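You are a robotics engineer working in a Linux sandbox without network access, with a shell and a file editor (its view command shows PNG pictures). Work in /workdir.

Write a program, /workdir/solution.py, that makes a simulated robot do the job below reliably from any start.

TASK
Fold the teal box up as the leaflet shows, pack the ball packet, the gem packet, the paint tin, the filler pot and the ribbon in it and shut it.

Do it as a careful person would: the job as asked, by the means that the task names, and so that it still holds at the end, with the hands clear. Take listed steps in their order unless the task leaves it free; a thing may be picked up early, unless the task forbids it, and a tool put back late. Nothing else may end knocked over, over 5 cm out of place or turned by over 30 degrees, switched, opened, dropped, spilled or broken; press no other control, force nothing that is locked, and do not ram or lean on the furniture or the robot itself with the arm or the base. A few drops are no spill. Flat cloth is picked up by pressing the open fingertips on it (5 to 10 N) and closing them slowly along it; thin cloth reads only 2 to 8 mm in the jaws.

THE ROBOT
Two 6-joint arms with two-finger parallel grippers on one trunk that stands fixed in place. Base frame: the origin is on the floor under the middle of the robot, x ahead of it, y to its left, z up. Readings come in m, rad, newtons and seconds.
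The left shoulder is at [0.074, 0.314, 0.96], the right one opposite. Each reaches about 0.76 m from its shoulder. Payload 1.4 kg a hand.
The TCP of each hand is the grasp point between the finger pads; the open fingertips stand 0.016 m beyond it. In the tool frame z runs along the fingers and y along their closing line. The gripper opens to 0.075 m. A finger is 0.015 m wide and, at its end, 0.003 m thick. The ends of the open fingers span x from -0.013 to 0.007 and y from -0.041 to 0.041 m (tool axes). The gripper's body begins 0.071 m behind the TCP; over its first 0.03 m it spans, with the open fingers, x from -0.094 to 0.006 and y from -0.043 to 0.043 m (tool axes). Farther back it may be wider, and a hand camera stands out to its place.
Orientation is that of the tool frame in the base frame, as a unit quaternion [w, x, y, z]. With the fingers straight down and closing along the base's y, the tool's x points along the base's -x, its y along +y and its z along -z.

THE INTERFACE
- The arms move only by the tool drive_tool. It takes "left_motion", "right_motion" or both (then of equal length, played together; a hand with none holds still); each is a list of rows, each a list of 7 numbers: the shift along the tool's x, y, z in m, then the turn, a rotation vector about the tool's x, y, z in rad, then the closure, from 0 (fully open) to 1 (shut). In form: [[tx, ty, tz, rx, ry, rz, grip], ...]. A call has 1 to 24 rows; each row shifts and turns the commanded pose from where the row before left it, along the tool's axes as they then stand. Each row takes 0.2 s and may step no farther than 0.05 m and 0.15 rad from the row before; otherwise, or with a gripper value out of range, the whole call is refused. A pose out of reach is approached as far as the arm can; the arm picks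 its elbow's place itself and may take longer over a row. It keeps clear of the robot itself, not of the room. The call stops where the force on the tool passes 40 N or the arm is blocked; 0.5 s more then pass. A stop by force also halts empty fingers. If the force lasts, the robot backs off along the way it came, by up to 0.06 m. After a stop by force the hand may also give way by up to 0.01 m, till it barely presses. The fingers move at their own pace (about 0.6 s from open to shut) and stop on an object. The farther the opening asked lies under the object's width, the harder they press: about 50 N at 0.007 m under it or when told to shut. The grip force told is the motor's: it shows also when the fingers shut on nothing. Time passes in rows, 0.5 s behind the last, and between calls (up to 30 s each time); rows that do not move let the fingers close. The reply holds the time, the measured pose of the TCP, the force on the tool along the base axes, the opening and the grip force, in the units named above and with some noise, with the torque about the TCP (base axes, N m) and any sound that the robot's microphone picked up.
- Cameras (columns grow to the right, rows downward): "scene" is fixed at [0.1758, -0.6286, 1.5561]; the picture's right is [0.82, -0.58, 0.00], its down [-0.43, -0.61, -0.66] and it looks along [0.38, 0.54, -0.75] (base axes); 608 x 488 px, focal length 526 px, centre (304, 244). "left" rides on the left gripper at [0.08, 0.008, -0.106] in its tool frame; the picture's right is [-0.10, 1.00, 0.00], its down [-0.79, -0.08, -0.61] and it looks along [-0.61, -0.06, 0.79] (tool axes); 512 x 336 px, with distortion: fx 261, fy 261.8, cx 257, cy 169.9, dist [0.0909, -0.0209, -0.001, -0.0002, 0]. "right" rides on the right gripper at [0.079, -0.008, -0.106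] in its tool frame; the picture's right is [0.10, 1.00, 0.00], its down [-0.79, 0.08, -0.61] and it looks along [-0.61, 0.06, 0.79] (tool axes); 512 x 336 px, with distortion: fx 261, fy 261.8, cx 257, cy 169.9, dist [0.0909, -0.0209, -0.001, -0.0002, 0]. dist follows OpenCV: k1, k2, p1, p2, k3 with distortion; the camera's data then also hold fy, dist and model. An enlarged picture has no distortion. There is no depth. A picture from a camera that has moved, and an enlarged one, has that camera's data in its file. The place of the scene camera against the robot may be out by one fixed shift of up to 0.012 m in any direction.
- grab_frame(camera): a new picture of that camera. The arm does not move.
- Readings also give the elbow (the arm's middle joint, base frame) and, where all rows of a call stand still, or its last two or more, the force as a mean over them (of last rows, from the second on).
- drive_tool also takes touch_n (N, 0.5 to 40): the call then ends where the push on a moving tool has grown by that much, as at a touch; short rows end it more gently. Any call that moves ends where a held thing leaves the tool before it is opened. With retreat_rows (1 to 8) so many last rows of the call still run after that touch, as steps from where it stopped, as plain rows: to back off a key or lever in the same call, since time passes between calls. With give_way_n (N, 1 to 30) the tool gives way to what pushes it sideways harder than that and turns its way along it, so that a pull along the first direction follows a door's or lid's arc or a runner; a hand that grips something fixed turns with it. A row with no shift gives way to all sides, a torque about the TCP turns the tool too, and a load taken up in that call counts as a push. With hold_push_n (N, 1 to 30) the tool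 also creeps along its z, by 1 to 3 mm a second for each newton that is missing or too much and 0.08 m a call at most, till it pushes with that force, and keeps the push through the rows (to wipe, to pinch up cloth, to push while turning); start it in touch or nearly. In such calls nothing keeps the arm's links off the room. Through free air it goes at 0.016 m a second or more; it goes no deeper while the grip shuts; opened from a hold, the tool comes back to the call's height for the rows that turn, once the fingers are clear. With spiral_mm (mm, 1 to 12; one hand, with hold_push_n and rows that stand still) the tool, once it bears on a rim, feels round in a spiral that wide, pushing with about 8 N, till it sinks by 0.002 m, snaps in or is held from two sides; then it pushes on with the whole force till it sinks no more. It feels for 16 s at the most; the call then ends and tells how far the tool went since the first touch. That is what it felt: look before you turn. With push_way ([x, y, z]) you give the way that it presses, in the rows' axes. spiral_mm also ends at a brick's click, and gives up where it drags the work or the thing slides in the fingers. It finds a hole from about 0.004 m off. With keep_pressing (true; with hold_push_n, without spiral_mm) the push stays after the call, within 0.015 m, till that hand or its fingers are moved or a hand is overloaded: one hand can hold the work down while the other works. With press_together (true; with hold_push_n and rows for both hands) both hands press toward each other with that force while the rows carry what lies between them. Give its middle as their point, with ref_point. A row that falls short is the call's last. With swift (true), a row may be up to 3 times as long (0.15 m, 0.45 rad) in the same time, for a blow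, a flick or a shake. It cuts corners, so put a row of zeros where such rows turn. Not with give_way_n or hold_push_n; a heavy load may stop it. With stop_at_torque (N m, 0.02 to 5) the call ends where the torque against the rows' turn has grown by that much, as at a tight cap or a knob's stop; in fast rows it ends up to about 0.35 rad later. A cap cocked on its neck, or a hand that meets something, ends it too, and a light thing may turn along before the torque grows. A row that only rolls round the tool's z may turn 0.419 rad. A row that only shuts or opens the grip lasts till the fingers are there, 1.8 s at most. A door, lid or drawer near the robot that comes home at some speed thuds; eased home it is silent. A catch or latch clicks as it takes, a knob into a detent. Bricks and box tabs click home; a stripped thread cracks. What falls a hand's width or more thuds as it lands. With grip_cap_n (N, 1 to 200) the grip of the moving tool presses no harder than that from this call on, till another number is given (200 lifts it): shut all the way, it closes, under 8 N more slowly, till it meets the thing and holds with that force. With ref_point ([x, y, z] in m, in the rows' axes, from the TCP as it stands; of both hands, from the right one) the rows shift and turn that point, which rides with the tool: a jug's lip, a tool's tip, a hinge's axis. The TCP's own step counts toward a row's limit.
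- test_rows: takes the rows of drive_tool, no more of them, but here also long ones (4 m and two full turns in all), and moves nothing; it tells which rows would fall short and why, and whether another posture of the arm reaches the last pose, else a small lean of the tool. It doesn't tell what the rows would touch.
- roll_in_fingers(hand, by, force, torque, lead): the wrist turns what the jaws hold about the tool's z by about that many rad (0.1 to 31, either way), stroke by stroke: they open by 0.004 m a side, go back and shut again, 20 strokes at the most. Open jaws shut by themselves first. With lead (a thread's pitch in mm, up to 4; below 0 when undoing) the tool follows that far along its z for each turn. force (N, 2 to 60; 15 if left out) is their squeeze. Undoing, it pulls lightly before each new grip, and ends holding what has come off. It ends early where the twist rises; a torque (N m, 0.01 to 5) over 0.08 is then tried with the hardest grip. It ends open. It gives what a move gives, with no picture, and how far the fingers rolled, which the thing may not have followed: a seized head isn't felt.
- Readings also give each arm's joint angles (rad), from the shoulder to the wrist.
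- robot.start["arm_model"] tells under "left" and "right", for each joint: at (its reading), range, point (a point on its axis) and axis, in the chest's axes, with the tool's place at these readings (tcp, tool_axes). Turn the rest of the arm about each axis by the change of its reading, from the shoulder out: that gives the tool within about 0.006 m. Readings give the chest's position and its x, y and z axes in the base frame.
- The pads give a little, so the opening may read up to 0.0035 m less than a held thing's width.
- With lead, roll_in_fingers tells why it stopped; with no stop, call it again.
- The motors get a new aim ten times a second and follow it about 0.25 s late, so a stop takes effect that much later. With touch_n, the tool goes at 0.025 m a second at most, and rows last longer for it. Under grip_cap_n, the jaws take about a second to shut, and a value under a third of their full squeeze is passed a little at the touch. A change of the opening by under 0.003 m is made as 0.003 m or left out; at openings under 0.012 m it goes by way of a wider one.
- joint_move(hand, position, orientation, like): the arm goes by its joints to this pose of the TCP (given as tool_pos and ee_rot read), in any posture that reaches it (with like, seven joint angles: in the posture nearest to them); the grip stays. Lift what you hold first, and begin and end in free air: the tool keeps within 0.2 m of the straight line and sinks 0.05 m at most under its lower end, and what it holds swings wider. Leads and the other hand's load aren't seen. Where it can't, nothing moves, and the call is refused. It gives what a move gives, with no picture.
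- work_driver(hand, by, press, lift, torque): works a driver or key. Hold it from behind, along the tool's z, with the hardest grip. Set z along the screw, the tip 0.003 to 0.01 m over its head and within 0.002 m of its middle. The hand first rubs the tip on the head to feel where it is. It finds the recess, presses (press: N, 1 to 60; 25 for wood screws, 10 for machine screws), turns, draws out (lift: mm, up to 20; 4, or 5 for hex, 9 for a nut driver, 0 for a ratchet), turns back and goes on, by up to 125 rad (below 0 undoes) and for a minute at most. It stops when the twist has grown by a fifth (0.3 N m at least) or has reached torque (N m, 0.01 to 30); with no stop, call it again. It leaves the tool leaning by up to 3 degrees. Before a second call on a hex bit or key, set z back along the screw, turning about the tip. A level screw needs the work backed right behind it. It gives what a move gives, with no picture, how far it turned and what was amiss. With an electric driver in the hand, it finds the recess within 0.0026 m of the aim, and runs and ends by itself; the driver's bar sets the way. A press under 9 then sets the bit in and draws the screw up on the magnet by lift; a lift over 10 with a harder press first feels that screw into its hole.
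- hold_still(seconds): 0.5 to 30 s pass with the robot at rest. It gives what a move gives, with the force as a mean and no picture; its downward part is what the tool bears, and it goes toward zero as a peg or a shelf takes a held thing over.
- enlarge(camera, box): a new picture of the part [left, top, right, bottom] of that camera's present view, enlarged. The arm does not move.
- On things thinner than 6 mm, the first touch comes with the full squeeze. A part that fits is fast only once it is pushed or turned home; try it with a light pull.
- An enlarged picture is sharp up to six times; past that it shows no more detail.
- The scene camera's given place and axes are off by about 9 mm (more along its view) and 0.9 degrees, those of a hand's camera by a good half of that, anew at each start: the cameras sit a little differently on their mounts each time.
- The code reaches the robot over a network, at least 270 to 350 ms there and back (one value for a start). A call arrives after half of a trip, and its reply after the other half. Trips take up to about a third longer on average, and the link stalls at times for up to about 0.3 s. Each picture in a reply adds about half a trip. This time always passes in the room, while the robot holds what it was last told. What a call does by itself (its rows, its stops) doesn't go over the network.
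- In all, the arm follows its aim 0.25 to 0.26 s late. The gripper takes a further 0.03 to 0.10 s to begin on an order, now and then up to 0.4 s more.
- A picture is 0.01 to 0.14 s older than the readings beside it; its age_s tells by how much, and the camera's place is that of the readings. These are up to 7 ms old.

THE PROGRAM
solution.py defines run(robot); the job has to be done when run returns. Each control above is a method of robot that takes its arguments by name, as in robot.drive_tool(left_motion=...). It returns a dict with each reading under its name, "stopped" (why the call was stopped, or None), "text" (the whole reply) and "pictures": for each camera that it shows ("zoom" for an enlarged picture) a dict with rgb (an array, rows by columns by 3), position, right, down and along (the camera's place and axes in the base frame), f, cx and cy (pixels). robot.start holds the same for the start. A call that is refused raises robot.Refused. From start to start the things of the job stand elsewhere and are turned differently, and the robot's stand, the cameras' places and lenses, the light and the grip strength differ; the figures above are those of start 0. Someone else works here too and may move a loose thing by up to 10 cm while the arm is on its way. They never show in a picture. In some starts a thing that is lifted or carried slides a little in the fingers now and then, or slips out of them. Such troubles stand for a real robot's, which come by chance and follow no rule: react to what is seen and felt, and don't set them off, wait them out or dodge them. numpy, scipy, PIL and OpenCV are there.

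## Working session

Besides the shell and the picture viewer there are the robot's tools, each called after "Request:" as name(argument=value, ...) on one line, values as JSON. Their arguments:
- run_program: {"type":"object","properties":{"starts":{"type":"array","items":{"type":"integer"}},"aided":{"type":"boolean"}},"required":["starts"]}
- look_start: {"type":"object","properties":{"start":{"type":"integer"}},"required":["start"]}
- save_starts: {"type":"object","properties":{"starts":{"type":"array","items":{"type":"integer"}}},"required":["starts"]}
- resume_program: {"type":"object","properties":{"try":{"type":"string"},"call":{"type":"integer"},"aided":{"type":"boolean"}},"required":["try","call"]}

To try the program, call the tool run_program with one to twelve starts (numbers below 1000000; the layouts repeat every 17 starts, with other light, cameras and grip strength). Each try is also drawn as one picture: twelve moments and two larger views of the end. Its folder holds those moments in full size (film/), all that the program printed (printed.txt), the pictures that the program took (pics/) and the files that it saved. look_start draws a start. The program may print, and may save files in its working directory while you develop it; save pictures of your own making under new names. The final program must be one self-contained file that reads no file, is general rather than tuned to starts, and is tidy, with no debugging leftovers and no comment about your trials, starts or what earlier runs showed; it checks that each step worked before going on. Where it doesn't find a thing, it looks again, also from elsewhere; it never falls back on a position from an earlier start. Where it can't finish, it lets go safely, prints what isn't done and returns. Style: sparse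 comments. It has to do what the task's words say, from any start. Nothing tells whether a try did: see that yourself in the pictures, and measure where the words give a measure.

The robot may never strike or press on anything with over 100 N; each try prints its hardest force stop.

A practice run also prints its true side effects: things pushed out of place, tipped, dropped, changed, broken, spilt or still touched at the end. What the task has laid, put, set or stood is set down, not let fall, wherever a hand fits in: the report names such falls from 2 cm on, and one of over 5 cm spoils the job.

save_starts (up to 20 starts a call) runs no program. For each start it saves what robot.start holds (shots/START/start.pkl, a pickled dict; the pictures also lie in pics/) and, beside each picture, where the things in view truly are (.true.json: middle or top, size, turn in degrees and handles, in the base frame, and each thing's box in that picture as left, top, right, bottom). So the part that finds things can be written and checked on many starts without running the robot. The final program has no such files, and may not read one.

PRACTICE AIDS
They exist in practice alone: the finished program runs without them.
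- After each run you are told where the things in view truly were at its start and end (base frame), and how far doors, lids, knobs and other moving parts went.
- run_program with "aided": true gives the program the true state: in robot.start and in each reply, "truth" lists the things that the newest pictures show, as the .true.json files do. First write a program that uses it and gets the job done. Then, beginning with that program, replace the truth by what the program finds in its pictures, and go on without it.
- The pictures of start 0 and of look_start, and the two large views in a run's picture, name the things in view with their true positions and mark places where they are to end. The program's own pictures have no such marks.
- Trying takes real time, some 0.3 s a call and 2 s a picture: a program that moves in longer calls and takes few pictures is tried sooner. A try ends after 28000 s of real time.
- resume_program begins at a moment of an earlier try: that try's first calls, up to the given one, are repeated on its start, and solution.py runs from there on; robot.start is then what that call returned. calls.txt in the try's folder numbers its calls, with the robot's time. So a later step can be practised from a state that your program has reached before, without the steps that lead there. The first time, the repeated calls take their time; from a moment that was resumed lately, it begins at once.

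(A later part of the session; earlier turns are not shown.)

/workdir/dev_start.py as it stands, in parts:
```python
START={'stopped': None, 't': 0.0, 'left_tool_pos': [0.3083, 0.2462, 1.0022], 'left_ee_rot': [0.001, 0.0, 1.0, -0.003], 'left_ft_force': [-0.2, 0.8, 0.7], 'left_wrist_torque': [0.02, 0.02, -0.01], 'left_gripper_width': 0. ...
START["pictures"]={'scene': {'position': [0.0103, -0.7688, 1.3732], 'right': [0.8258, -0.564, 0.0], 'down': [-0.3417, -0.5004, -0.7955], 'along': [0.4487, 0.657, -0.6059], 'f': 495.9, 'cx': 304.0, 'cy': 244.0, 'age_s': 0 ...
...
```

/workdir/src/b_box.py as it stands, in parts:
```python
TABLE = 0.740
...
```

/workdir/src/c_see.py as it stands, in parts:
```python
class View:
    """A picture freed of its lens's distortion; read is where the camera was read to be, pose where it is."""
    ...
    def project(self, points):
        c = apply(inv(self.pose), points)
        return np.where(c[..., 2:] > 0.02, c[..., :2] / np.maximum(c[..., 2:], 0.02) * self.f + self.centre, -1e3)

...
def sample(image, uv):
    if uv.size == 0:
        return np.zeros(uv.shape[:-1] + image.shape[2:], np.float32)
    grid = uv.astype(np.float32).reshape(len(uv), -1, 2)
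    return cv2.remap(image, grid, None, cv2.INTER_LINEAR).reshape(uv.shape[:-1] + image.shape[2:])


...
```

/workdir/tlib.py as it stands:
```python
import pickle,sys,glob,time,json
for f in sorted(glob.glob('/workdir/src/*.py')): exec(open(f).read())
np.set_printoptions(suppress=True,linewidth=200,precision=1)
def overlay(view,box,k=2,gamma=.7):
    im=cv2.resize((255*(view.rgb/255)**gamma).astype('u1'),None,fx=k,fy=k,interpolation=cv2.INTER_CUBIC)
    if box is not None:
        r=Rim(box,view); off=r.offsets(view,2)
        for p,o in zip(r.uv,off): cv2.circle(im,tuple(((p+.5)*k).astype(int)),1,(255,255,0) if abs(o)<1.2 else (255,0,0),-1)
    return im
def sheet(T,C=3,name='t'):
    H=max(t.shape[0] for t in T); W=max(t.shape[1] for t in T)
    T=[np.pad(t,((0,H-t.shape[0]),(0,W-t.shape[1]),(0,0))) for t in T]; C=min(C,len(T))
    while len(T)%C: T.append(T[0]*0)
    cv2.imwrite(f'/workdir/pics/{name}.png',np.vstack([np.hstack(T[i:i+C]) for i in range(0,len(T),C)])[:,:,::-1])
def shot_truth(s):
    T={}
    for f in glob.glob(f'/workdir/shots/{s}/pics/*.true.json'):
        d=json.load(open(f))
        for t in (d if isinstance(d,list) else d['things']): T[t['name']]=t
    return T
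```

```bash
cd /workdir/old && for f in dev_motion.py dev_cal.py dev_pinch.py dev_ear.py; do echo "=== $f"; cat $f; done
```

```text
=== dev_motion.py
import pickle, time
np.set_printoptions(suppress=True,linewidth=200,precision=1)
TN={'right side':'near','left side':'far','right front ear':'near front ear','left front ear':'far front ear','right back ear':'near back ear','left back ear':'far back ear','front wall':'front','wall top':'top','inner wall':'inner','back wall':'back','lid':'lid','lid flap':'flap','right lid wing':'near wing','left lid wing':'far wing'}
def tipT(R,p,off=(0,0,TIP)): return frame(R,p-R@np.array(off))
KP=np.array([80,80,80,10,10,10.]); FLEX=np.array([.06,.06,.06,.42,.42,.42])*RAD
class Rig:
    def __init__(s, robot, n=7):
        s.robot=robot; s.r=robot.start
        s.arm={h:Arm(START,h) for h in HANDS}
        for h in HANDS: s.arm[h].errors=np.array(CAL[f'start{n}',h])
        s.cmd={h:read_pose(s.r,h) for h in HANDS}
        s.grip={h:float(np.clip(1-s.r[h+'_gripper_width']/.075,0,1).round(1)) for h in HANDS}
        s.F={h:np.zeros(3) for h in HANDS}; s.at=dict(s.F); s.scale=dict.fromkeys(HANDS,1); s.want={h:s.pose(h) for h in HANDS}; s.bias={h:np.zeros(6) for h in HANDS}
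        s.log=[]; s.calls=[]; Rig.me=s; s.T={}; s.upd(s.r); s.n=0; s.lb=0
    def upd(s,r):
        for t in r.get('truth',[]): s.T[t['name']]=t
        s.seen={TN[t['name'][9:]]:t['now'] for t in r.get('truth',[]) if t['name'][9:] in TN}
    def box(s):
        b=s.T['teal box']; return Box(*b['centre'][:2],(b['yaw']-180)*RAD,{v:s.T['teal box '+k]['now']*RAD for k,v in TN.items() if 'teal box '+k in s.T})
    def pose(s,h):
        T=read_pose(s.r,h); ch=s.arm[h].chain; q=ch.solve(T)[0]
        return s.arm[h].true(ch.forward(q-FLEX*ch.torques(q,s.at[h],s.F[h]*s.scale[h]))@inv(ch.forward(q))@T)
    def tip(s,h): return apply(s.pose(h),[0,0,TIP])
    def say(s,tag,h,B):
        b=s.T['teal box']
        print(tag,'#%d'%s.n,'tip',apply(inv(B),s.tip(h))*1e3,'F',s.r[h+'_ft_force'],*(['box',b['centre'],b['yaw'],b['tilt']] if s.lb!=(b['centre'],b['yaw'],b['tilt']) else []),{k:int(v) for k,v in s.seen.items() if abs(v)>.9}); s.lb=(b['centre'],b['yaw'],b['tilt'])
    def move(s,h,Ts,grip=None,v=.15,w=.7,F=None,at=(0,0,TIP),fix=0,**kw):
        if isinstance(Ts,np.ndarray): Ts=[Ts]
        g0=s.grip[h]
        if grip is None: grip=g0
        gs=grip if isinstance(grip,list) else [grip]*len(Ts)
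        s.grip[h]=gs[-1]
        arm=s.arm[h]; ch=arm.chain
        P=[];G=[];A=s.want[h]; F0=s.F[h]; F1=np.zeros(3) if F is None else np.array(F,float)
        for k,B in enumerate(Ts):
            d,a=gap(A,B); n=max(1,int(np.ceil(max(d/min(.045,v*.2),a/min(.135,w*.2),np.linalg.norm(F1-F0)/4))))
            for i in range(n):
                t=(i+1)/n; q,m,_=ch.solve(arm.to_read(blend(A,B,t)))
                if m<.02 and i==n-1: print('margin',h,round(m,2))
                dq=ch.torques(q,at,F0+(F1-F0)*t)*(1/KP+FLEX); dd,aa=gap(ch.forward(q),ch.forward(q+dq)); s.scale[h]=1/max(1,dd/.085,aa/.28); P.append(ch.forward(q+s.bias[h]+dq*s.scale[h])); G.append(gs[k])
            A=B; F0=F1
        s.want[h]=A; s.F[h]=F1; s.at[h]=at
        for i in range(0,len(P),24):
            rows=[]
            for B,gr in zip(P[i:i+24],G[i:i+24]):
                D=inv(s.cmd[h])@B; rows.append([*map(float,D[:3,3]),*map(float,rotvec(D[:3,:3])),float(gr)]); s.cmd[h]=B
            s.r=s.robot.drive_tool(**{h+'_motion':rows},**kw); s.upd(s.r); s.n+=1
            s.calls.append(dict(h=h,cmd=dict(s.cmd),kw=kw,r={k:v for k,v in s.r.items() if k!='pictures'}))
            odd=[l for l in s.r['text'].split('\n') if not l.startswith(('stops so far','left_','right_','t:','chest','left joints','right joints'))]
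            if odd: print('  !',' | '.join(odd)[:260])
            if s.r['stopped'] or 'out of reach' in s.r['text']:
                s.cmd[h]=read_pose(s.r,h); s.F[h]=np.zeros(3); s.want[h]=s.pose(h); s.bias[h]*=0; return s.r
        if fix and gap(s.pose(h)@frame(None,at),A@frame(None,at))[0]>.001:
            s.bias[h]+=.8*(q-ch.solve(read_pose(s.r,h))[0]); s.move(h,A,F=F,at=at,fix=fix-1)
        return s.r
    def here(s,h): return s.arm[h].true(s.cmd[h])
    def snap(s,cam,tag='',box=None):
        r=s.robot.enlarge(camera=cam,box=box) if box else s.robot.grab_frame(camera=cam)
        s.upd(r); s.n+=1
        s.log.append(dict(tag=tag,cam=cam,r=r,last={k:v for k,v in s.r.items() if k!='pictures'},cmd=dict(s.cmd)))
        return r
    def zoom(s,p,half=.16,tag=''):
        v=View(START['pictures']['scene']); c=apply(inv(v.pose),p); u,w=v.project(c); k=v.f[0]/c[2]*half
        return s.snap('scene',tag,[int(max(0,u-k*1.25)),int(max(0,w-k)),int(min(608,u+k*1.25)),int(min(488,w+k))])
    def save(s):
        pickle.dump(dict(start=s.robot.start,log=s.log),open('log.pkl','wb'))

import sys,atexit
def quiet(f):
    def run(robot):
        import io,contextlib,traceback
        with open('out.txt','w') as o, contextlib.redirect_stdout(o):
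            try: f(robot)
            except Exception: traceback.print_exc(file=o)
            pickle.dump(Rig.me.calls,open('calls.pkl','wb')); Rig.me.save()
    return run
=== dev_cal.py
CAL={('start7', 'right'): [0.00823, -0.03564, 0.0125, -0.00299, 0.04083, 0.01319, -0.00027, 0.00501, -0.00345, -0.00184, 0.00039, 0.00258, 0.00446, -0.00222, 1e-05, 0.00186, 0.01748], ('start7', 'left'): [0.00663, -0.00649, -0.00336, 0.0257, 0.0374, 0.0199, 0.00559, 0.00326, 0.00181, -0.00556, 0.0018, -0.00285, -0.00517, -0.00258, -0.00121, 0.00154, 0.02252], ('start5', 'right'): [0.00076, -0.0442, 0.02874, -0.1021, 0.01175, -0.00742, -0.02008, 0.00441, -0.00142, -0.00096, -1e-05, -0.0031, -0.00383, -0.00019, -0.00016, 0.00189, 0.01556], ('start5', 'left'): [0.00914, -0.03524, -0.00649, -0.01234, 0.0055, 0.02614, -0.00493, 0.00364, -0.00774, -0.00095, -0.00062, -0.00011, 0.00124, -0.00532, -0.00543, 0.00185, 0.01668]}
=== dev_pinch.py
LENGTH={'near':53.3,'far':53.3,'near wing':46.2,'far wing':46.2,'flap':42.9,'inner':50.}
def site(box,name,along):
    parent,hinge,axis,_=PANELS[name]; B=box.pose
    u=B[:3,:3]@np.cross(Z,axis); a=B[:3,:3]@axis
    return apply(B,hinge+np.abs(axis)*along),u,a
def pinch(g,name,along,cam,target,h='right',lean=36,press=26,hold=8,log=8,d0=.009):
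    box=g.box(); th0=box.fold[name]; L=LENGTH[name]/1e3; c=CARD/2
    if name=='inner': th0+=box.fold['top']; d0=.014
    H,u,a=site(box,name,along); xt=a*np.sign(a@cam); roll=th0<31*RAD
    span=L*np.cos(th0)+c*np.sin(th0)
    d=d0 if roll else min(.044,.071-span); w0=min(.075,d+span+.006)
    def hand(t,w,z=0):
        R=aim(np.sin(t)*u-np.cos(t)*Z,xt); s=-np.sign(R[:,1]@u); at=np.array([-.003,s*w/2,TIP])
        return tipT(R,H-d*u+Z*(c+z+.003*max(0,np.sin(t))),at),at
    def width(th,t):
        if th-t<np.pi/2: return L*np.cos(th-t)+c*np.sin(th-t)+d*np.cos(t)-c*np.sin(t)
        return (c+d*np.sin(th)+c*np.cos(th))/np.sin(th-t)
    def say(tag):
        T=g.pose(h); w=g.r[h+'_gripper_width']; s=np.sign(hand(0,1)[1][1]); b=g.T['teal box']
        p=[apply(T,[-.003,k*s*w/2,TIP])-H for k in(1,-1)]
        print(' ',tag,'A %.1f %.1f B %.1f %.1f'%tuple(1e3*x for q in p for x in(q@u,q[2])),'w %.1f'%(w*1e3),g.r[h+'_gripper_force'],'Fu %.1f Fz %.1f'%(g.r[h+'_ft_force']@u,g.r[h+'_ft_force'][2]),b['centre'][:2],g.seen.get(name),g.seen.get('top') if name=='inner' else '')
    print('pinch',name,'from %.0f d %.1f'%(th0/RAD,d*1e3))
    t0=-2*RAD if roll else 0
    g.move(h,[hand(t0,w0,.075)[0]],grip=1-w0/.075,grip_cap_n=200,v=.25,w=1.2)
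    g.move(h,[hand(t0,w0,.058)[0]],fix=1); g.move(h,[hand(t0,w0,.004)[0]],fix=2)
    T,at=hand(t0,w0,-.004); g.move(h,T,v=.03)
    F=-press*Z; T,at=hand(t0,w0); g.move(h,T,F=F,at=at)
    if roll:
        w=width(th0,t0); F=F-3*u; T,at=hand(t0,w)
        g.move(h,[T]*6,grip=1-(w-.008)/.075,F=F,at=at,grip_cap_n=8)
        w=g.r[h+'_gripper_width']; T,at=hand(t0,w)
        g.move(h,[T]*3,grip=1-(w-.004)/.075,F=F,at=at,grip_cap_n=200); say('shut')
        for t in np.linspace(0,lean,3)[1:]*RAD:
            g.move(h,hand(t,w-.003*t/.6)[0],F=F,at=at,w=.35); say('t%.0f'%(t/RAD))
            if g.r['stopped']: break
    else:
        over=L*np.sin(th0-t0)-d*np.sin(t0); path=[]; t=t0; th=th0
        top=min(target*RAD,np.arccos(np.clip((.004-d*np.cos(lean*RAD))/L,-1,1))+lean*RAD); F=F*.8
        while th<top-1e-6:
            if th-t>52*RAD: th=min(top,th+3*RAD); t=min(lean*RAD,t+1*RAD)
            else: t=t+1.5*RAD; th=min(top,t+np.arcsin(min(.9,(over+d*np.sin(t))/L)))
            path.append((t,th))
        w=width(th0,t0); T,at=hand(t0,w-.001); g.move(h,[T]*3,grip=1-(w-.002)/.075,F=F,at=at)
        for i in range(0,len(path),log):
            P=path[i:i+log]; W=[width(th,t) for t,th in P]; at=hand(0,W[-1])[1]
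            g.move(h,[hand(t,w)[0] for (t,th),w in zip(P,W)],w=.15,grip=[float(np.clip(1-(w-.001)/.075,0,1)) for w in W],F=F,at=at)
            t=P[-1][0]; say('t%.0f th%.0f w%.1f'%(t/RAD,P[-1][1]/RAD,W[-1]*1e3))
            if g.r['stopped']: break
    if hold: g.r=g.robot.hold_still(seconds=hold); g.upd(g.r); say('held')
    w=g.r[h+'_gripper_width']
    ws=np.linspace(w,.075,5); g.move(h,[hand(t,x)[0] for x in ws],grip=[1-x/.075 for x in ws],F=g.F[h]*.6,at=at)
    T,at=hand(t,.075,.002); g.move(h,T,at=at)
    g.move(h,[T@frame(None,[0,0,-.03]),hand(0,.075,.085)[0]]); g.snap('scene'); g.r=g.robot.hold_still(seconds=.5); g.upd(g.r); say('up #%d'%g.n)
    return g.box().fold[name]/RAD
=== dev_ear.py
def hold(g,h,p,z,cam,press=12):
    B=g.box().pose; R=aim(B[:3,:3]@unit(z),B[:3,:3]@unit(cam)); p=apply(B,np.r_[p,CARD/2])
    corners=np.array([[.007,0,TIP],[-.013,0,TIP]]); at=corners[np.argmin((corners@R.T)[:,2])]
    g.move(h,[tipT(R,p+Z*.09,at)],grip=1,v=.25,w=1.2,grip_cap_n=200)
    g.move(h,[tipT(R,p+Z*.008,at)],fix=1); g.move(h,tipT(R,p-Z*.004,at),v=.03)
    g.move(h,tipT(R,p,at),F=-press*Z,at=at); g.say('hold',h,B)
def unhold(g,h,up=.09):
    T=g.want[h]; g.move(h,T,at=g.at[h]); g.move(h,frame(None,Z*up)@T)
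def ear(g,side,end,goal=150,h='right',rho=.046,z=.032,wait=8,tilt=20,lead=0):
    box=g.box(); B=box.pose; name=f'{side} {end} ear'
    s=1 if side=='far' else -1; e=1 if end=='front' else -1
    t=tilt*RAD if s>0 else 0
    R=aim([-s*np.cos(t),-e*np.sin(t),0],Y*e*s); G=tipT(R,np.array([s*(.0815+z),e*(.0835+rho),0]),[-.003,0,TIP])
    def hand(b,a=87*RAD): return box.folded({side:a,name:b*RAD}).frames()[name]@G
    def say(tag):
        b=g.T['teal box']; E=inv(g.want[h])@g.pose(h)
        print(' ',tag,'err',E[:3,3]*1e3,rotvec(E[:3,:3])/RAD,'w %.1f'%(g.r[h+'_gripper_width']*1e3),g.r[h+'_gripper_force'],b['centre'],b['yaw'],b['tilt'],g.seen.get(side),g.seen.get(name))
    b0=box.fold[name]/RAD; T=hand(b0,box.fold[side]); T[:3,:3]=hand(b0+lead)[:3,:3]; w=.04; b0+=lead
    g.move(h,T@frame(None,[0,0,-.06]),grip=1-w/.075,v=.25,w=1.2,grip_cap_n=200); g.move(h,T,fix=1); say('start')
    g.move(h,T,grip=.8); T=hand(b0); g.move(h,T,grip=1); g.move(h,T); say('shut')
    for bs in np.array_split(np.linspace(b0,goal,19),3):
        g.move(h,[hand(b) for b in bs],v=.05); say('b%d'%bs[-1])
    g.r=g.robot.hold_still(seconds=wait); g.upd(g.r); say('held'); g.zoom(T[:3,3],.12,'ear')
    g.move(h,[hand(b) for b in np.linspace(goal,90,8)],v=.05); say('back')
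    T=hand(90); g.move(h,T,grip=.65); g.move(h,T@frame(None,[0,0,-.07])); g.snap('scene'); say('up #%d'%g.n)
```

```bash
cd /workdir/old && for f in dev_front.py dev_lid.py dev_shut.py exp.py cal2.py fitcol.py; do echo "=== $f"; cat $f; done; cat ../sheet.py; ls src1; cat src1/b_box.py | sed -n 1,200p | tail -60
```

```text
=== dev_front.py
def allsay(g,tag,h):
    b=g.T['teal box']; E=inv(g.want[h])@g.pose(h)
    print(' ',tag,'#%d'%g.n,h,'err',E[:3,3]*1e3,'w %.1f'%(g.r[h+'_gripper_width']*1e3),g.r[h+'_gripper_force'],g.r[h+'_ft_force'],b['centre'],b['yaw'],b['tilt'],{k:v for k,v in g.seen.items() if abs(v)>.9 and 'front e' not in k and k not in ('near','far')})
def take_side(g,h,side,y,tilt,cam):
    box=g.box(); s=1 if side=='far' else -1; t=tilt*RAD
    G=tipT(aim([-s*np.cos(t),np.sin(t),0],cam),np.array([s*(.0815+.028),y,0]),[-.003,0,TIP])
    T=box.frames()[side]@G
    g.move(h,T@frame(None,[0,0,-.045]),grip=.5,v=.25,w=1.2,grip_cap_n=200); g.move(h,T,fix=1); g.move(h,T,grip=1)
    T=box.folded({side:89*RAD}).frames()[side]@G; g.move(h,T); allsay(g,'took',h)
    return inv(box.pose)@T
def side_hand(B,x,y,z,tau,w,finger):
    R=B[:3,:3]@aim([0,-np.sin(tau*RAD),-np.cos(tau*RAD)],-X); s=np.sign(R[:,1]@B[:3,1])*(1 if finger=='B' else -1)
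    return tipT(R,apply(B,[x,y,z]),[-.003,s*w/2,TIP])
def front(g,goal):
    G=take_side(g,'right','near',-.03,30,-Y); B=g.box().pose; h='left'
    up=B@about(np.array([0,-.0865,-.0014]),X*9*RAD)
    g.move('right',up@G,v=.05,fix=1); allsay(g,'pitched','right')
    w=.05; x=-.01
    g.move(h,side_hand(B,x,.27,.09,40,w,'B'),grip=1-w/.075,v=.25,w=1.2)
    g.move(h,[side_hand(B,x,.215,.025,45,.075,'B')],grip=0,fix=1)
    g.move(h,[side_hand(B,x,.195,.008,45,.075,'B'),side_hand(B,x,.172,.008,45,.075,'B')],v=.05); allsay(g,'under',h); g.zoom(apply(B,[0,.1,0]),.16)
    g.move('right',B@G,v=.05,fix=1); allsay(g,'down','right')
    for part in([(20,.080,45),(35,.070,45),(50,.06,40)],[(65,.048,35),(80,.042,25),(92,.04,20)]):
        g.move(h,[side_hand(B,x,.0865+r*np.cos(a*RAD)+.0014,r*np.sin(a*RAD),t,.075,'B') for a,r,t in part],v=.06); allsay(g,'a%d'%part[-1][0],h)
    g.r=g.robot.hold_still(seconds=6); g.zoom(apply(B,[0,.1,0]),.16)
    g.move(h,[side_hand(B,x,.125,.045,30,.075,'B'),side_hand(B,x,.20,.14,30,.075,'B')]); allsay(g,'off',h)
    B=Box(*goal).pose; g.move('right',B@G,v=.05,fix=1); g.snap('scene'); allsay(g,'moved','right')
    return G
def roll_over(g,x=-.01,r=.043):
    h='left'; box=g.box(); B=box.pose
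    def hand(a,top,inner,tau,w=None,back=0):
        F=Box(0,0,0,dict(front=a*RAD,top=top*RAD,inner=inner*RAD)).frames(np.eye(4))['inner']
        p=apply(F,[0,.1465+r,-.0014-back]); p[1]+=.003*np.clip((100-top-inner)/20,0,1)
        w=w or min(.056,(.089-p[1])/np.cos(tau*RAD))
        return side_hand(B,x,p[1],p[2],tau,w,'A'),float(1-w/.075)
    a0=box.fold['front']/RAD
    T,gr=hand(a0,0,0,50,.056,.03); g.move(h,[frame(None,Z*.05)@T,T],grip=gr,fix=1)
    for part,F in (([(a0,0,0,45,.056),(60,5,5,35,.056),(80,12,12,25,.056),(85,30,13,22,.056),(85,50,13,20,.056)],2),([(85,70,13,20,.056),(86,88,13,18,.056)],4),([(87,88,25,15),(88,88,40,10)],7)):
        P=[hand(*p) for p in part]; g.move(h,[p[0] for p in P],grip=[p[1] for p in P],v=.04,F=-F*Z); allsay(g,str(part[-1]),h)
    def down(z,w,tau=0,y=.088): return side_hand(B,x,y,z,tau,w,'B')
    g.move(h,down(.02,.04,5),grip=1-.04/.075,F=-7*Z,v=.03); allsay(g,'z20',h)
    g.move(h,down(.008,.034),grip=1-.034/.075,F=-4*Z,v=.03,fix=2); allsay(g,'z8',h)
    for w in(.026,.02,.014,.009,.005):
        g.move(h,[down(.008,w)]*2,grip=1-w/.075,v=.03); allsay(g,'w%d'%(w*1e3),h)
    g.move(h,down(.004,.009),v=.03,F=-20*Z); allsay(g,'push',h)
    T=down(.008,.009)
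    g.move(h,[T]*4,grip=1); allsay(g,'clamp',h)
    g.move(h,T,grip=.3); allsay(g,'open',h); g.move(h,frame(None,Z*.1)@T); allsay(g,'up',h);g.zoom(apply(B,[0,.08,0.04]),.13)
=== dev_lid.py
def take_front(g,h,x,tilt,cam):
    B=g.box().pose; t=tilt*RAD
    T=B@tipT(aim([np.sin(t),0,-np.cos(t)],cam),np.array([x,.083,.03]),[-.003,0,TIP])
    g.move(h,T@frame(None,[0,0,-.07]),grip=.5,v=.25,w=1.2,grip_cap_n=200); g.move(h,T,fix=1); g.move(h,[T]*5,grip=1,grip_cap_n=25); allsay(g,'took front',h)
    return T
def raise_back(g):
    h='right'; box=g.box()
    G=tipT(aim(Y,-X),np.array([0,-.3024-.025,0]),[-.003,0,TIP])
    def hand(a,f): return box.folded(dict(back=a*RAD,flap=f*RAD)).frames()['flap']@G
    f=box.fold['flap']/RAD; T=hand(0,f)
    g.move(h,T@frame(None,[0,0,-.06]),grip=.6,v=.25,w=1.2); g.move(h,T,fix=1); g.move(h,T,grip=1)
    g.move(h,[hand(a,f) for a in np.linspace(0,75,12)],v=.1); allsay(g,'back up',h); g.r=g.robot.hold_still(seconds=4)
    g.move(h,[hand(a,f) for a in np.linspace(75,35,6)],v=.1); T=hand(35,f)
    g.move(h,T,grip=.6); g.move(h,T@frame(None,[0,0,-.06])); g.move(h,frame(None,Z*.08)@g.want[h]); g.snap('scene'); allsay(g,'let go',h)
def shut(g,TL,l=.135):
    h='right'; box=g.box(); B=box.pose
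    def hand(a,b,tau,off=0):
        F=box.folded(dict(back=a*RAD,lid=b*RAD)).frames()['lid']
        R=B[:3,:3]@aim([0,np.sin(tau*RAD),-np.cos(tau*RAD)],-X)
        return tipT(R,apply(F,[0,-.1397-l,-.003-off]),[-.003,0,TIP])
    a=box.fold['back']/RAD; T=hand(a,0,72,.012)
    g.move(h,[frame(None,Z*.1)@T@frame(None,[0,0,-.11]),T@frame(None,[0,0,-.11])],grip=1,v=.25,w=1.2); g.move(h,T,v=.08); allsay(g,'behind',h)
    for part in([(45,0,72),(60,0,68),(75,0,60),(90,0,55)],[(90,15,50),(90,30,40),(90,45,30),(90,60,25)]):
        g.move(h,[hand(*p) for p in part],v=.08); allsay(g,str(part[-1]),h); g.zoom(apply(B,[0,0,.08]),.18)
    g.move('left',TL,grip=.6); g.move('left',TL@frame(None,[0,0,-.08]));g.move('left',frame(None,[0,.12,.05])@g.want['left'])
    for part,F in(([(90,70,20),(90,78,15)],0),([(90,85,10),(90,90,10)],2),([(90,90,10)]*2,8),([(90,90,10)]*2,20)):
        g.move(h,[hand(*p) for p in part],v=.04,F=-F*Z); allsay(g,str(part[-1]),h)
    g.r=g.robot.hold_still(seconds=8); g.zoom(apply(B,[0,0,.08]),.18)
    g.move(h,hand(90,90,10)); g.move(h,hand(90,90,10,.12)); g.move(h,frame(None,[-.05,0.1,0.05])@g.want[h]); g.zoom(apply(B,[0,0,.08]),.18); allsay(g,'off',h)
    g.r=g.robot.hold_still(seconds=20); g.zoom(apply(B,[0,0,.08]),.18); allsay(g,'later',h)

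def tip_over(g,G,y,angle,wait=0):
    B=g.box().pose; h='right'; sg=-np.sign(y)
    P=[B@about(np.array([0,y,-.0014]),X*sg*a*RAD)@G for a in np.linspace(0,angle,13)]
    g.move(h,P[:7],v=.1); allsay(g,'half',h); g.move(h,P[7:],v=.1); allsay(g,'tipped',h); g.zoom(apply(B,[0,y,.05]),.2)
    if wait: g.r=g.robot.hold_still(seconds=wait)
    g.move(h,P[::-1],v=.1); g.snap('scene'); allsay(g,'down',h)
def let_go(g,h):
    T=g.want[h]; g.move(h,T,grip=.6); g.move(h,T@frame(None,[0,0,-.06])); g.move(h,frame(None,Z*.08)@g.want[h])
=== dev_shut.py
def lid_hand(box,a,b,t,depth=.022,off=0,w=.075):
    B=box.pose; F=box.folded(dict(back=a*RAD,lid=b*RAD)).frames()['lid']
    R=B[:3,:3]@aim([0,np.sin(t*RAD),-np.cos(t*RAD)],-X); s=-np.sign(R[:,1]@B[:3,1])
    if a+b<90-t: p=apply(F,[0,-.3024-.001,-.0014])+depth*R[:,2]
    else: p=apply(F,[0,-.3024+depth,-.0014])
    return tipT(R,p+s*off*R[:,1],[-.003,s*w/2,TIP])
def steady(g,t=60,w=.012,press=10,x=-.045):
    h='left'; B=g.box().pose
    def H(y,z): return side_hand(B,x,y,z,t,w,'B')
    g.move(h,H(.13,.11),grip=1-w/.075,v=.25,w=1.2); g.move(h,H(.10,.051),fix=2)
    g.move(h,H(.087,.051),v=.03,fix=1); allsay(g,'touch',h)
    g.move(h,H(.087,.042),v=.03); g.move(h,H(.087,.044),F=-press*Z); allsay(g,'steady',h); g.zoom(apply(B,[0,.08,.04]),.1)
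def tuck_hand(box,b,t,phi,lever=.024,x=.01):
    B=box.pose; F=box.folded(dict(back=89*RAD,lid=b*RAD,flap=phi*RAD)).frames()
    R=B[:3,:3]@aim([0,np.sin(t*RAD),-np.cos(t*RAD)],-X); s=-np.sign(R[:,1]@B[:3,1])
    a=apply(F['flap'],[x,-.3024-lever,-.0014]); n=F['lid'][:3,2]; p=apply(F['lid'],[x,-.25,-.0014]); d=s*R[:,1]
    w=((p-a)@n)/(d@n)
    return tipT(R,a+d*w,[-.003,s*w/2,TIP]),w
def shut(g):
    h='right'; box=g.box(); B=box.pose; a=box.fold['back']/RAD
    T=lid_hand(box,a,0,35,off=.015)
    g.move(h,[T@frame(None,[0,0,-.06])],grip=0,v=.25,w=1.2); g.move(h,T,v=.08,fix=1); allsay(g,'behind',h)
    for part in([(35,0,35),(45,0,35),(55,0,35),(65,0,35),(75,0,35),(88,0,35),(89,10,35),(89,20,35)],[(89,35,25,.03),(89,45,12,.035),(89,55,0,.04)]):
        g.move(h,[lid_hand(box,*p) for p in part],v=.08); allsay(g,str(part[-1]),h)
    for p in [(62,0,95),(66,-3,108),(71,-6,114),(75,-8,114),(79,-8,110)]:
        T,w=tuck_hand(box,*p); g.move(h,[T]*2,grip=1-w/.075,v=.04,fix=2); g.zoom(apply(B,[0,0.04,.04]),.12); allsay(g,str(p)+'%.3f'%w,h)
    if g.seen['lid']<75.5: return
    T=lid_hand(box,89,80,15,.065); g.move(h,T,grip=0,v=.04); allsay(g,'80',h)
    for part,F in(([(89,85,15,.06)],0),([(90,90,15,.06)],2),([(90,90,15,.06)]*2,8),([(90,90,15,.06)]*2,20)):
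        g.move(h,[lid_hand(box,*p) for p in part],v=.05,F=-F*Z); g.zoom(apply(B,[0,0.04,.04]),.12); allsay(g,str(part[-1]),h)
    g.r=g.robot.hold_still(seconds=8)
    T=lid_hand(box,90,90,15,.06); g.move(h,T); g.move(h,frame(None,Z*.09)@T); g.zoom(apply(B,[0,0,.08]),.18); allsay(g,'off',h)
    T=g.want['left']; g.move('left',T); g.move('left',T@frame(None,[0,0,-.05]))
    g.r=g.robot.hold_still(seconds=20); g.zoom(apply(B,[0,0,.08]),.18); allsay(g,'later',h)
=== exp.py
@quiet
def run(robot):
    g=Rig(robot); g.snap('scene'); h='right'
    g.move(h,[tipT(aim(-Z,-X),np.array([.35,-.2,.93])),tipT(aim(-Z,-X),np.array([.40,-.33,.93]))],v=.2); g.snap('scene')
    g.T['teal box back wall']=dict(now=27); box=g.box(); B=box.pose
    G=tipT(aim(Y,-X),np.array([0,-.3024-.022,0]),[-.003,0,TIP])
    def hand(f): return box.folded(dict(flap=f*RAD)).frames()['flap']@G
    T=hand(93); g.move(h,T@frame(None,[0,0,-.04]),grip=.6); g.move(h,T,fix=1); g.move(h,T,grip=1)
    g.move(h,[hand(f) for f in np.linspace(93,35,7)],v=.05); g.r=robot.hold_still(seconds=4); g.snap('scene'); allsay(g,'twisted',h)
    g.move(h,[hand(f) for f in np.linspace(35,65,4)],v=.05); T=hand(65); g.move(h,T,grip=.6); g.move(h,T@frame(None,[0,0,-.05])); g.snap('scene'); allsay(g,'free',h)
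    g.T['teal box back wall']=dict(now=27)
    steady(g); g.snap('scene')
    box=g.box(); B=box.pose; a=box.fold['back']/RAD
    T=lid_hand(box,a,0,35,off=.015)
    g.move(h,[T@frame(None,[0,0,-.06])],grip=0,v=.25,w=1.2); g.move(h,T,v=.08,fix=1); allsay(g,'behind',h)
    for part in([(35,0,35),(45,0,35),(55,0,35),(65,0,35),(75,0,35),(88,0,35),(89,10,35),(89,20,35)],[(89,35,30,.025),(89,45,22,.03),(89,55,12,.032),(89,62,5,.035)]):
        g.move(h,[lid_hand(box,*p) for p in part],v=.08,fix=1); allsay(g,str(part[-1]),h)
    for p in [(62,0,70,.032),(63,-4,85,.028),(65,-6,100,.026),(68,-8,112,.025),(73,-8,114,.024),(77,-10,112,.02)]:
        T,w=tuck_hand(box,*p); g.move(h,[T]*2,grip=1-w/.075,v=.04,fix=2); g.zoom(apply(B,[0,0.04,.04]),.12); allsay(g,str(p)+'%.3f'%w,h)
    if g.seen['lid']<75.5: return
    for p in [(89,79,-5,.052),(89,81,10,.052),(89,86,15,.052),(90,90,15,.052),(90,92,15,.052)]:
        g.move(h,lid_hand(box,*p),grip=0,v=.04,fix=1); g.zoom(apply(B,[0,0.04,.04]),.12); allsay(g,str(p),h)
    g.r=g.robot.hold_still(seconds=15)
    g.move(h,frame(None,Z*.09)@g.want[h],v=.03); g.zoom(apply(B,[0,0,.08]),.18); allsay(g,'off',h)
    T=g.want['left']; g.move('left',T); g.move('left',T@frame(None,[0,0,-.05]))
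    for i in range(2): g.r=g.robot.hold_still(seconds=20); g.zoom(apply(B,[0,0,.08]),.18); allsay(g,'later',h)
=== cal2.py
import pickle,sys,glob
for f in sorted(glob.glob('src/*.py')): exec(open(f).read())
np.set_printoptions(suppress=True,linewidth=200,precision=2)
out={}
for run in ['004_start7','004_start5']:
  D=pickle.load(open(f'runs/{run}/log.pkl','rb')); O=pickle.load(open(f'runs/{run}/fit.pkl','rb'))
  for x,l in zip(O,D['log']): x['v']=View(l['r']['pictures'][l['cam']]); x['w']=l['last'][l['cam']+'_gripper_width']
  for h in('right','left'):
    A=Arm(D['start'],h); o=[x for x in O if x['h']==h and x['e']<.3 and x['n']>80]
    tip=apply(inv(A.mount),[0,0,.016])
    def res(p):
        r=[]
        for x in o:
            C=A.camera(x['v'],p); w=x['sd'][:3].max()*1e3+.5
            r+=list((apply(C,tip)-apply(x['C'],tip))*1e3/w)+list(rotvec(C[:3,:3].T@x['C'][:3,:3])*200/w)
        return np.r_[r,(p-A.PRIOR)/A.SPREAD*.6]
    f=least_squares(res,A.errors,loss='soft_l1',x_scale=A.SPREAD); r=f.fun[:-17].reshape(-1,6)*np.array([x['sd'][:3].max()*1e3+.5 for x in o])[:,None]
    print(run,h,np.sqrt((r**2).mean(0)),f.x[:6]/RAD,f.x[6:12]*1e3,f.x[12:]/RAD); out[run[4:],h]=f.x.round(5).tolist()
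    A.errors=f.x; M=A.mount@frame(rot(f.x[12:15]),f.x[9:12])
    x=o[0]; im=np.median([np.asarray(y['v'].rgb) for y in o if y['w']>.07],0).astype('u1')
    big=cv2.resize(im[110:190,160:370],None,fx=6,fy=6,interpolation=cv2.INTER_CUBIC)
    for P in [(xx,yy,.016) for xx in(-.003,.003) for yy in(-.0405,-.0375,.0375,.0405)]:
        u=x['v'].project(apply(inv(M),P)); cv2.circle(big,tuple(((u-[160,110]+.5)*6).astype(int)),3,(255,0,0),-1)
    out.setdefault('im',[]).append(big[30:330])
cv2.imwrite('pics/t.png',np.vstack(out.pop('im'))[:,:,::-1])
open('dev_cal.py','w').write('CAL='+repr(out)+'\n')
=== fitcol.py
import pickle,re,numpy as np
exec(open('src/a_kin.py').read())
np.set_printoptions(precision=3,suppress=True,linewidth=160)
st=pickle.load(open('shots/7/start.pkl','rb')); ch={h:Chain(st,h) for h in('left','right')}
print(ch['right'].wrist,ch['right'].links)
P=pickle.load(open('runs/044_start7/probe.pkl','rb'))
body=[];arms=[]
for k,A,B,t in P:
    if k=='body':
        m=re.search(r"row 2 \(row 2: the arm would meet the robot's body; short by ([\d.]+) m",t)
        if m: body.append(frame(None,[float(m[1]),0,0])@B)
    else:
        m=re.findall(r"(\w+) hand would fall short: row 2 \(row 2: the arm would meet the other arm; short by ([\d.]+) m",t)
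        if len(m)==2: arms.append({'left':frame(None,[0,float(m[0][1]),0])@B['left'],'right':frame(None,[0,-float(m[1][1]),0])@B['right']})
print(len(body),len(arms))
def pts(h,T):
    s,e,k,w=ch[h].solve(T)[2]
    sg=1 if h=='left' else -1
    L=[(0,0,0),(-.012,0,-.035),(-.05,0,-.05),(-.012,.035,-.085),(-.012,-.035,-.085),(-.075,.035,-.085),(-.075,-.035,-.085),(-.044,0,-.125),(.08,.008*sg,-.106),(.03,0,-.125)]
    return np.vstack([apply(T,np.array(L)),w,(w+k)/2,k,[k+(e-k)*f for f in(.2,.4,.6,.8,1)]])
G=np.array([0,1,1,2,2,2,2,3,4,5,6,7,8,9,9,9,9,9]); names='tip finger body motor cam boom wrist mid knuckle fore'.split()
r0=np.array([.03,.035,.025,.035,.02,.01,.035,.04,.04,.035])
PB=np.array([pts('right',T) for T in body]); PA=np.array([[pts(h,T[h]) for h in('left','right')] for T in arms])
D=np.linalg.norm(PA[:,0,:,None]-PA[:,1,None],axis=-1)
def res(p,full=0):
    r=p[:10][G]; x,z0,z1=p[10:]
    d=np.hypot(np.maximum(PB[...,0]-x,0),np.maximum(np.maximum(PB[...,2]-z1,z0-PB[...,2]),0))-r
    a=D-r[:,None]-r[None]
    if full: return d,a
    return np.r_[d.min(1),a.reshape(len(a),-1).min(1),(p[:10]-r0)*.1]
f=least_squares(res,np.r_[r0,.13,.85,.9],loss='soft_l1',f_scale=.004); print(dict(zip(names,f.x.round(3))),f.x[10:])
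d,a=res(f.x,1); dm=d.min(1); am=a.reshape(len(a),-1).min(1)
print(np.percentile(dm,[0,5,25,50,75,95,100]),np.percentile(am,[0,5,25,50,75,95,100]))
print(np.bincount(G[d.argmin(1)]))
for i in np.argsort(-dm)[:6]: print(dm[i].round(3),names[G[d[i].argmin()]],body[i][:3,3],body[i][:3,2],body[i][:3,0])
for i in np.argsort(-am)[:8]: j=np.unravel_index(a[i].argmin(),a[i].shape); print(am[i].round(3),names[G[j[0]]],names[G[j[1]]])
import sys,glob,cv2,numpy as np,os
run=sorted(glob.glob('/workdir/runs/*'+(sys.argv[1] if len(sys.argv)>1 and sys.argv[1]!='-' else '')+'*'))[-1]
fs=sorted(f for f in glob.glob(run+'/pics/*.png') if not os.path.basename(f).startswith('000'))
if len(sys.argv)>2 and sys.argv[2]!='-': fs=[f for f in fs if any(k in os.path.basename(f) for k in sys.argv[2].split(','))]
if len(sys.argv)>3: fs=eval('fs['+sys.argv[3]+']')
W=int(sys.argv[4]) if len(sys.argv)>4 else 400; H=int(W*.8); C=1600//W
T=[]
for f in fs:
    im=cv2.imread(f); k=min(W/im.shape[1],H/im.shape[0]); im=cv2.resize(im,None,fx=k,fy=k,interpolation=cv2.INTER_AREA if k<1 else cv2.INTER_CUBIC)
    b=np.zeros((H,W,3),'u1'); b[:im.shape[0],:im.shape[1]]=im[:H,:W]; b=(255*(b/255.)**.8).astype('u1'); cv2.putText(b,os.path.basename(f)[:-4],(3,14),0,.5,(0,255,255),1); T.append(b)
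C=min(C,len(T))
while len(T)%C: T.append(T[0]*0)
cv2.imwrite('/workdir/pics/t.png',np.vstack([np.hstack(T[i:i+C]) for i in range(0,len(T),C)])); print(run,len(fs))
a_kin.py
b_box.py
c_see.py
d_arm.py
    return {name: (parent, np.r_[hinge, 0] / 1000, axis, np.array(outline) / 1000)
            for name, (parent, hinge, axis, outline) in table.items()}


PANELS = build_panels()
NAMES = list(PANELS)
SLOTS = [np.array([(x0, 78.1), (x0, 83.1), (x0 + 37, 83.1), (x0 + 37, 78.1)]) / 1000 for x0 in (-63.5, 26.5)]


def inside(outline, p):
    a, b = outline, np.roll(outline, -1, 0)
    x, y = p[:, :1], p[:, 1:2]
    crossing = (a[:, 1] > y) != (b[:, 1] > y)
    at = a[:, 0] + (y - a[:, 1]) * (b[:, 0] - a[:, 0]) / (b[:, 1] - a[:, 1] + 1e-12)
    return (crossing & (x < at)).sum(1) % 2 == 1


def rim_samples(step=0.004):
    """Points along the cut edges and creases: panel, place, direction, and the panel across a crease or -1."""
    rows = []
    for i, name in enumerate(NAMES):
        parent, _, _, outline = PANELS[name]
        kin = [n for n in NAMES if n == parent or PANELS[n][0] == name]
        for loop in [outline] + (SLOTS if name == "base" else []):
            for a, b in zip(loop, np.roll(loop, -1, 0)):
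                length = np.linalg.norm(b - a)
                n = int(length / step)
                d = (b - a) / length
                for p in a + np.outer((np.arange(n) + 0.5) / max(n, 1), b - a):
                    beyond = (p + 0.001 * np.array([d[1], -d[0]]))[None]
                    across = [NAMES.index(k) for k in kin if inside(PANELS[k][3], beyond)[0]]
                    rows.append((i, *p, *d, across[0] if across else -1))
    rows = np.array(rows)
    zero = np.zeros(len(rows))
    return rows[:, 0].astype(int), np.c_[rows[:, 1:3], zero], np.c_[rows[:, 3:5], zero], rows[:, 5].astype(int)


RIM_PANEL, RIM_AT, RIM_WAY, RIM_ACROSS = rim_samples()


class Box:
    """Where the base lies and how far each crease is folded (rad)."""

    def __init__(self, x, y, yaw, fold=None):
        self.x, self.y, self.yaw = x, y, yaw
        self.fold = dict.fromkeys(NAMES[1:], 0.0) | (fold or {})

    @property
    def pose(self):
        return frame(rot(Z * self.yaw), [self.x, self.y, TABLE + CARD / 2])

    def folded(self, fold):
        return Box(self.x, self.y, self.yaw, self.fold | fold)

    def frames(self, pose=None):
        out = {"base": self.pose if pose is None else pose}
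        for name in NAMES[1:]:
            parent, hinge, axis, _ = PANELS[name]
            out[name] = out[parent] @ about(hinge, axis * self.fold[name])
        return out
```

View /workdir/start0/pics/000_scene.png

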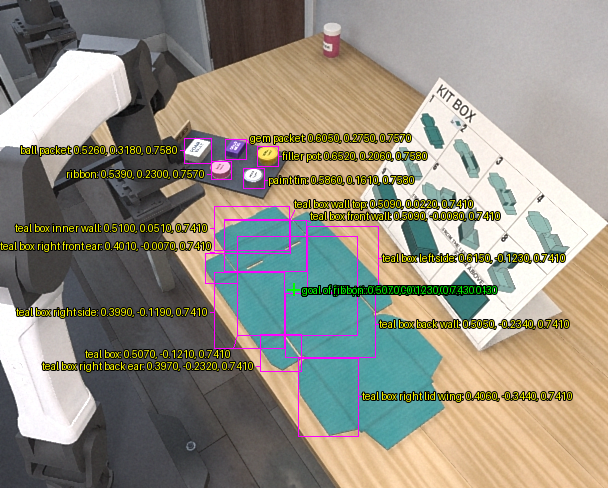

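View /workdir/pics/leaf.png

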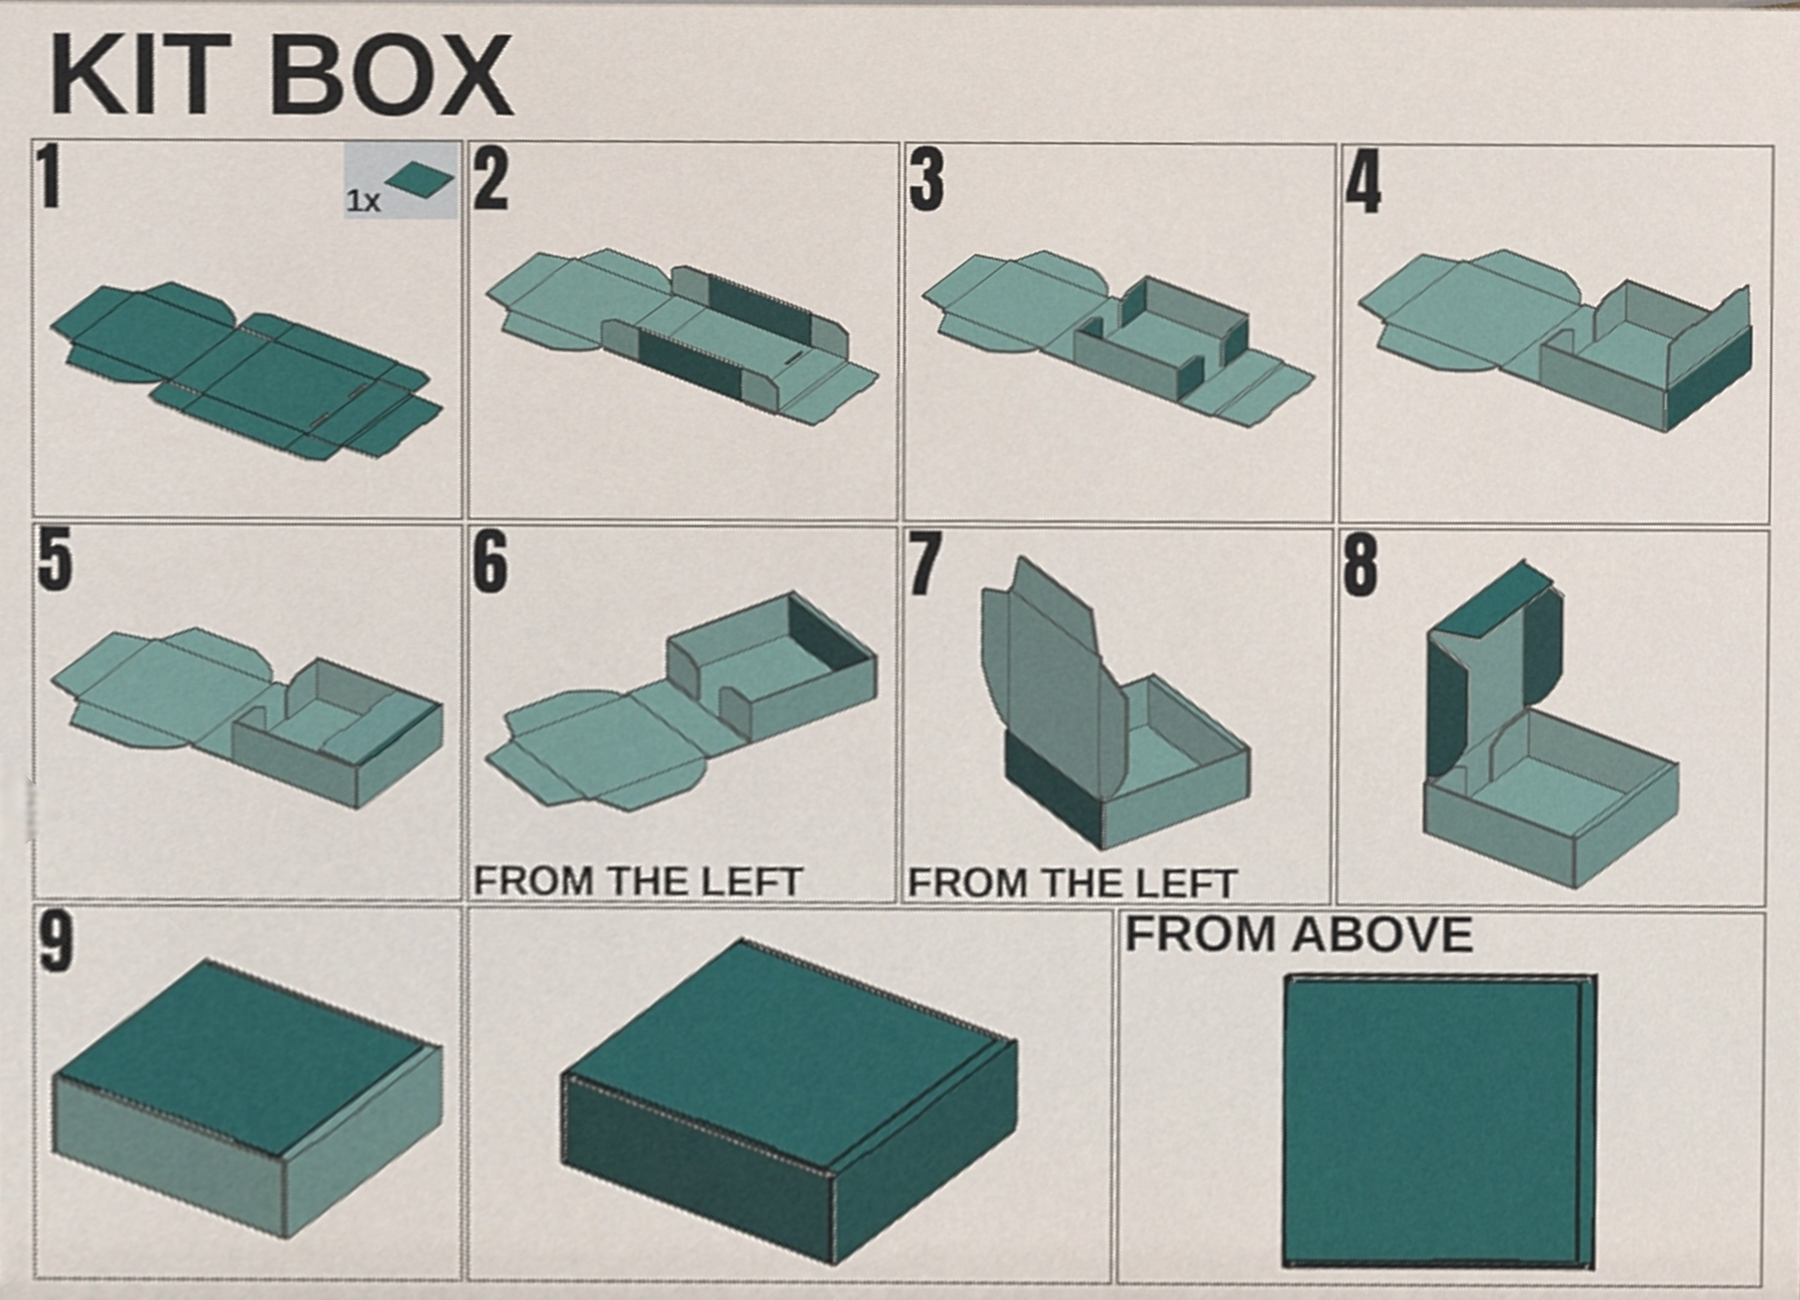

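```bash
cd /workdir && cat > /tmp/lay.py <<'E'
exec(open('/workdir/tlib.py').read())
T=[]
for s in range(17):
    st=pickle.load(open(f'shots/{s}/start.pkl','rb')); v=View(st['pictures']['scene'])
    xs=np.arange(.15,.80,.0025); ys=np.arange(-.75,.5,.0025)
    P=np.stack(np.broadcast_arrays(xs[::-1,None],ys[None,::-1],np.array(TABLE)),-1)
    uv=v.project(P); im=sample(v.rgb,uv).astype('u1').copy()
    for x in np.arange(.2,.8,.1): cv2.line(im,(0,int((xs[-1]-x)/.0025)),(8,int((xs[-1]-x)/.0025)),(255,0,0),1)
    for y in np.arange(-.7,.5,.1): cv2.line(im,(int((ys[-1]-y)/.0025),0),(int((ys[-1]-y)/.0025),8 if abs(y)>.01 else 20),(255,0,0),1)
    t=shot_truth(s); b=t['teal box']
    cv2.putText(im,f"{s} {b['centre'][0]:.2f} {b['centre'][1]:.2f} {(b['yaw'])%360-180:.0f}",(5,250),0,.6,(255,255,0),2); T.append(im)
    print(s,np.round(st['left_tool_pos'],2).tolist(),np.round(st['right_tool_pos'],2).tolist(),np.round(v.eye,2).tolist(),v.f[0].round(), np.round(st['chest position'],3).tolist())
sheet(T,4)
E
python3 /tmp/lay.py
```

```text
0 [0.28, 0.57, 0.95] [0.26, -0.07, 1.01] [0.18, -0.63, 1.56] 526.0 [-0.0, 0.0, 0.96]
1 [0.35, 0.19, 0.95] [0.36, -0.16, 0.95] [-0.54, -1.09, 1.86] 670.0 [-0.0, 0.0, 0.96]
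2 [0.33, 0.22, 0.99] [0.27, -0.05, 0.97] [-0.18, -0.91, 1.64] 670.0 [0.0, 0.0, 0.96]
3 [0.28, 0.43, 0.99] [0.33, -0.22, 0.95] [-0.09, -0.75, 1.63] 455.0 [-0.0, 0.0, 0.96]
4 [0.32, 0.23, 0.95] [0.26, -0.07, 1.0] [0.12, -0.66, 1.56] 412.0 [0.0, 0.0, 0.96]
5 [0.38, 0.19, 0.95] [0.26, -0.08, 0.98] [-0.0, -0.73, 1.46] 548.0 [0.0, -0.0, 0.96]
6 [0.27, 0.58, 0.95] [0.27, -0.06, 1.01] [0.29, -0.7, 1.53] 465.0 [0.0, 0.0, 0.96]
7 [0.31, 0.25, 1.0] [0.26, -0.07, 0.98] [0.01, -0.77, 1.37] 496.0 [-0.0, -0.0, 0.96]
8 [0.33, 0.22, 0.95] [0.26, -0.08, 1.0] [0.29, -0.8, 1.47] 502.0 [0.0, 0.0, 0.96]
9 [0.24, 0.48, 1.02] [0.31, -0.12, 0.95] [0.36, -0.89, 1.41] 476.0 [-0.0, -0.0, 0.96]
10 [0.23, 0.5, 0.99] [0.32, -0.11, 0.99] [-0.04, -1.41, 1.88] 670.0 [0.0, -0.0, 0.96]
11 [0.36, 0.16, 0.95] [0.32, -0.08, 0.95] [0.02, -0.88, 1.38] 543.0 [-0.0, -0.0, 0.96]
12 [0.27, 0.58, 0.95] [0.27, -0.03, 0.95] [0.21, -1.07, 1.63] 670.0 [-0.0, -0.0, 0.96]
13 [0.22, 0.5, 1.02] [0.32, -0.09, 0.95] [0.21, 0.64, 1.62] 670.0 [0.0, -0.0, 0.96]
14 [0.29, 0.16, 1.0] [0.26, -0.08, 1.0] [-0.23, -0.93, 2.24] 670.0 [0.0, -0.0, 0.96]
15 [0.23, 0.61, 0.95] [0.27, -0.01, 0.95] [0.09, 0.04, 1.9] 649.0 [0.0, -0.0, 0.96]
16 [0.28, 0.17, 1.01] [0.26, -0.08, 1.01] [0.31, -0.75, 1.51] 456.0 [0.0, -0.0, 0.96]
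```

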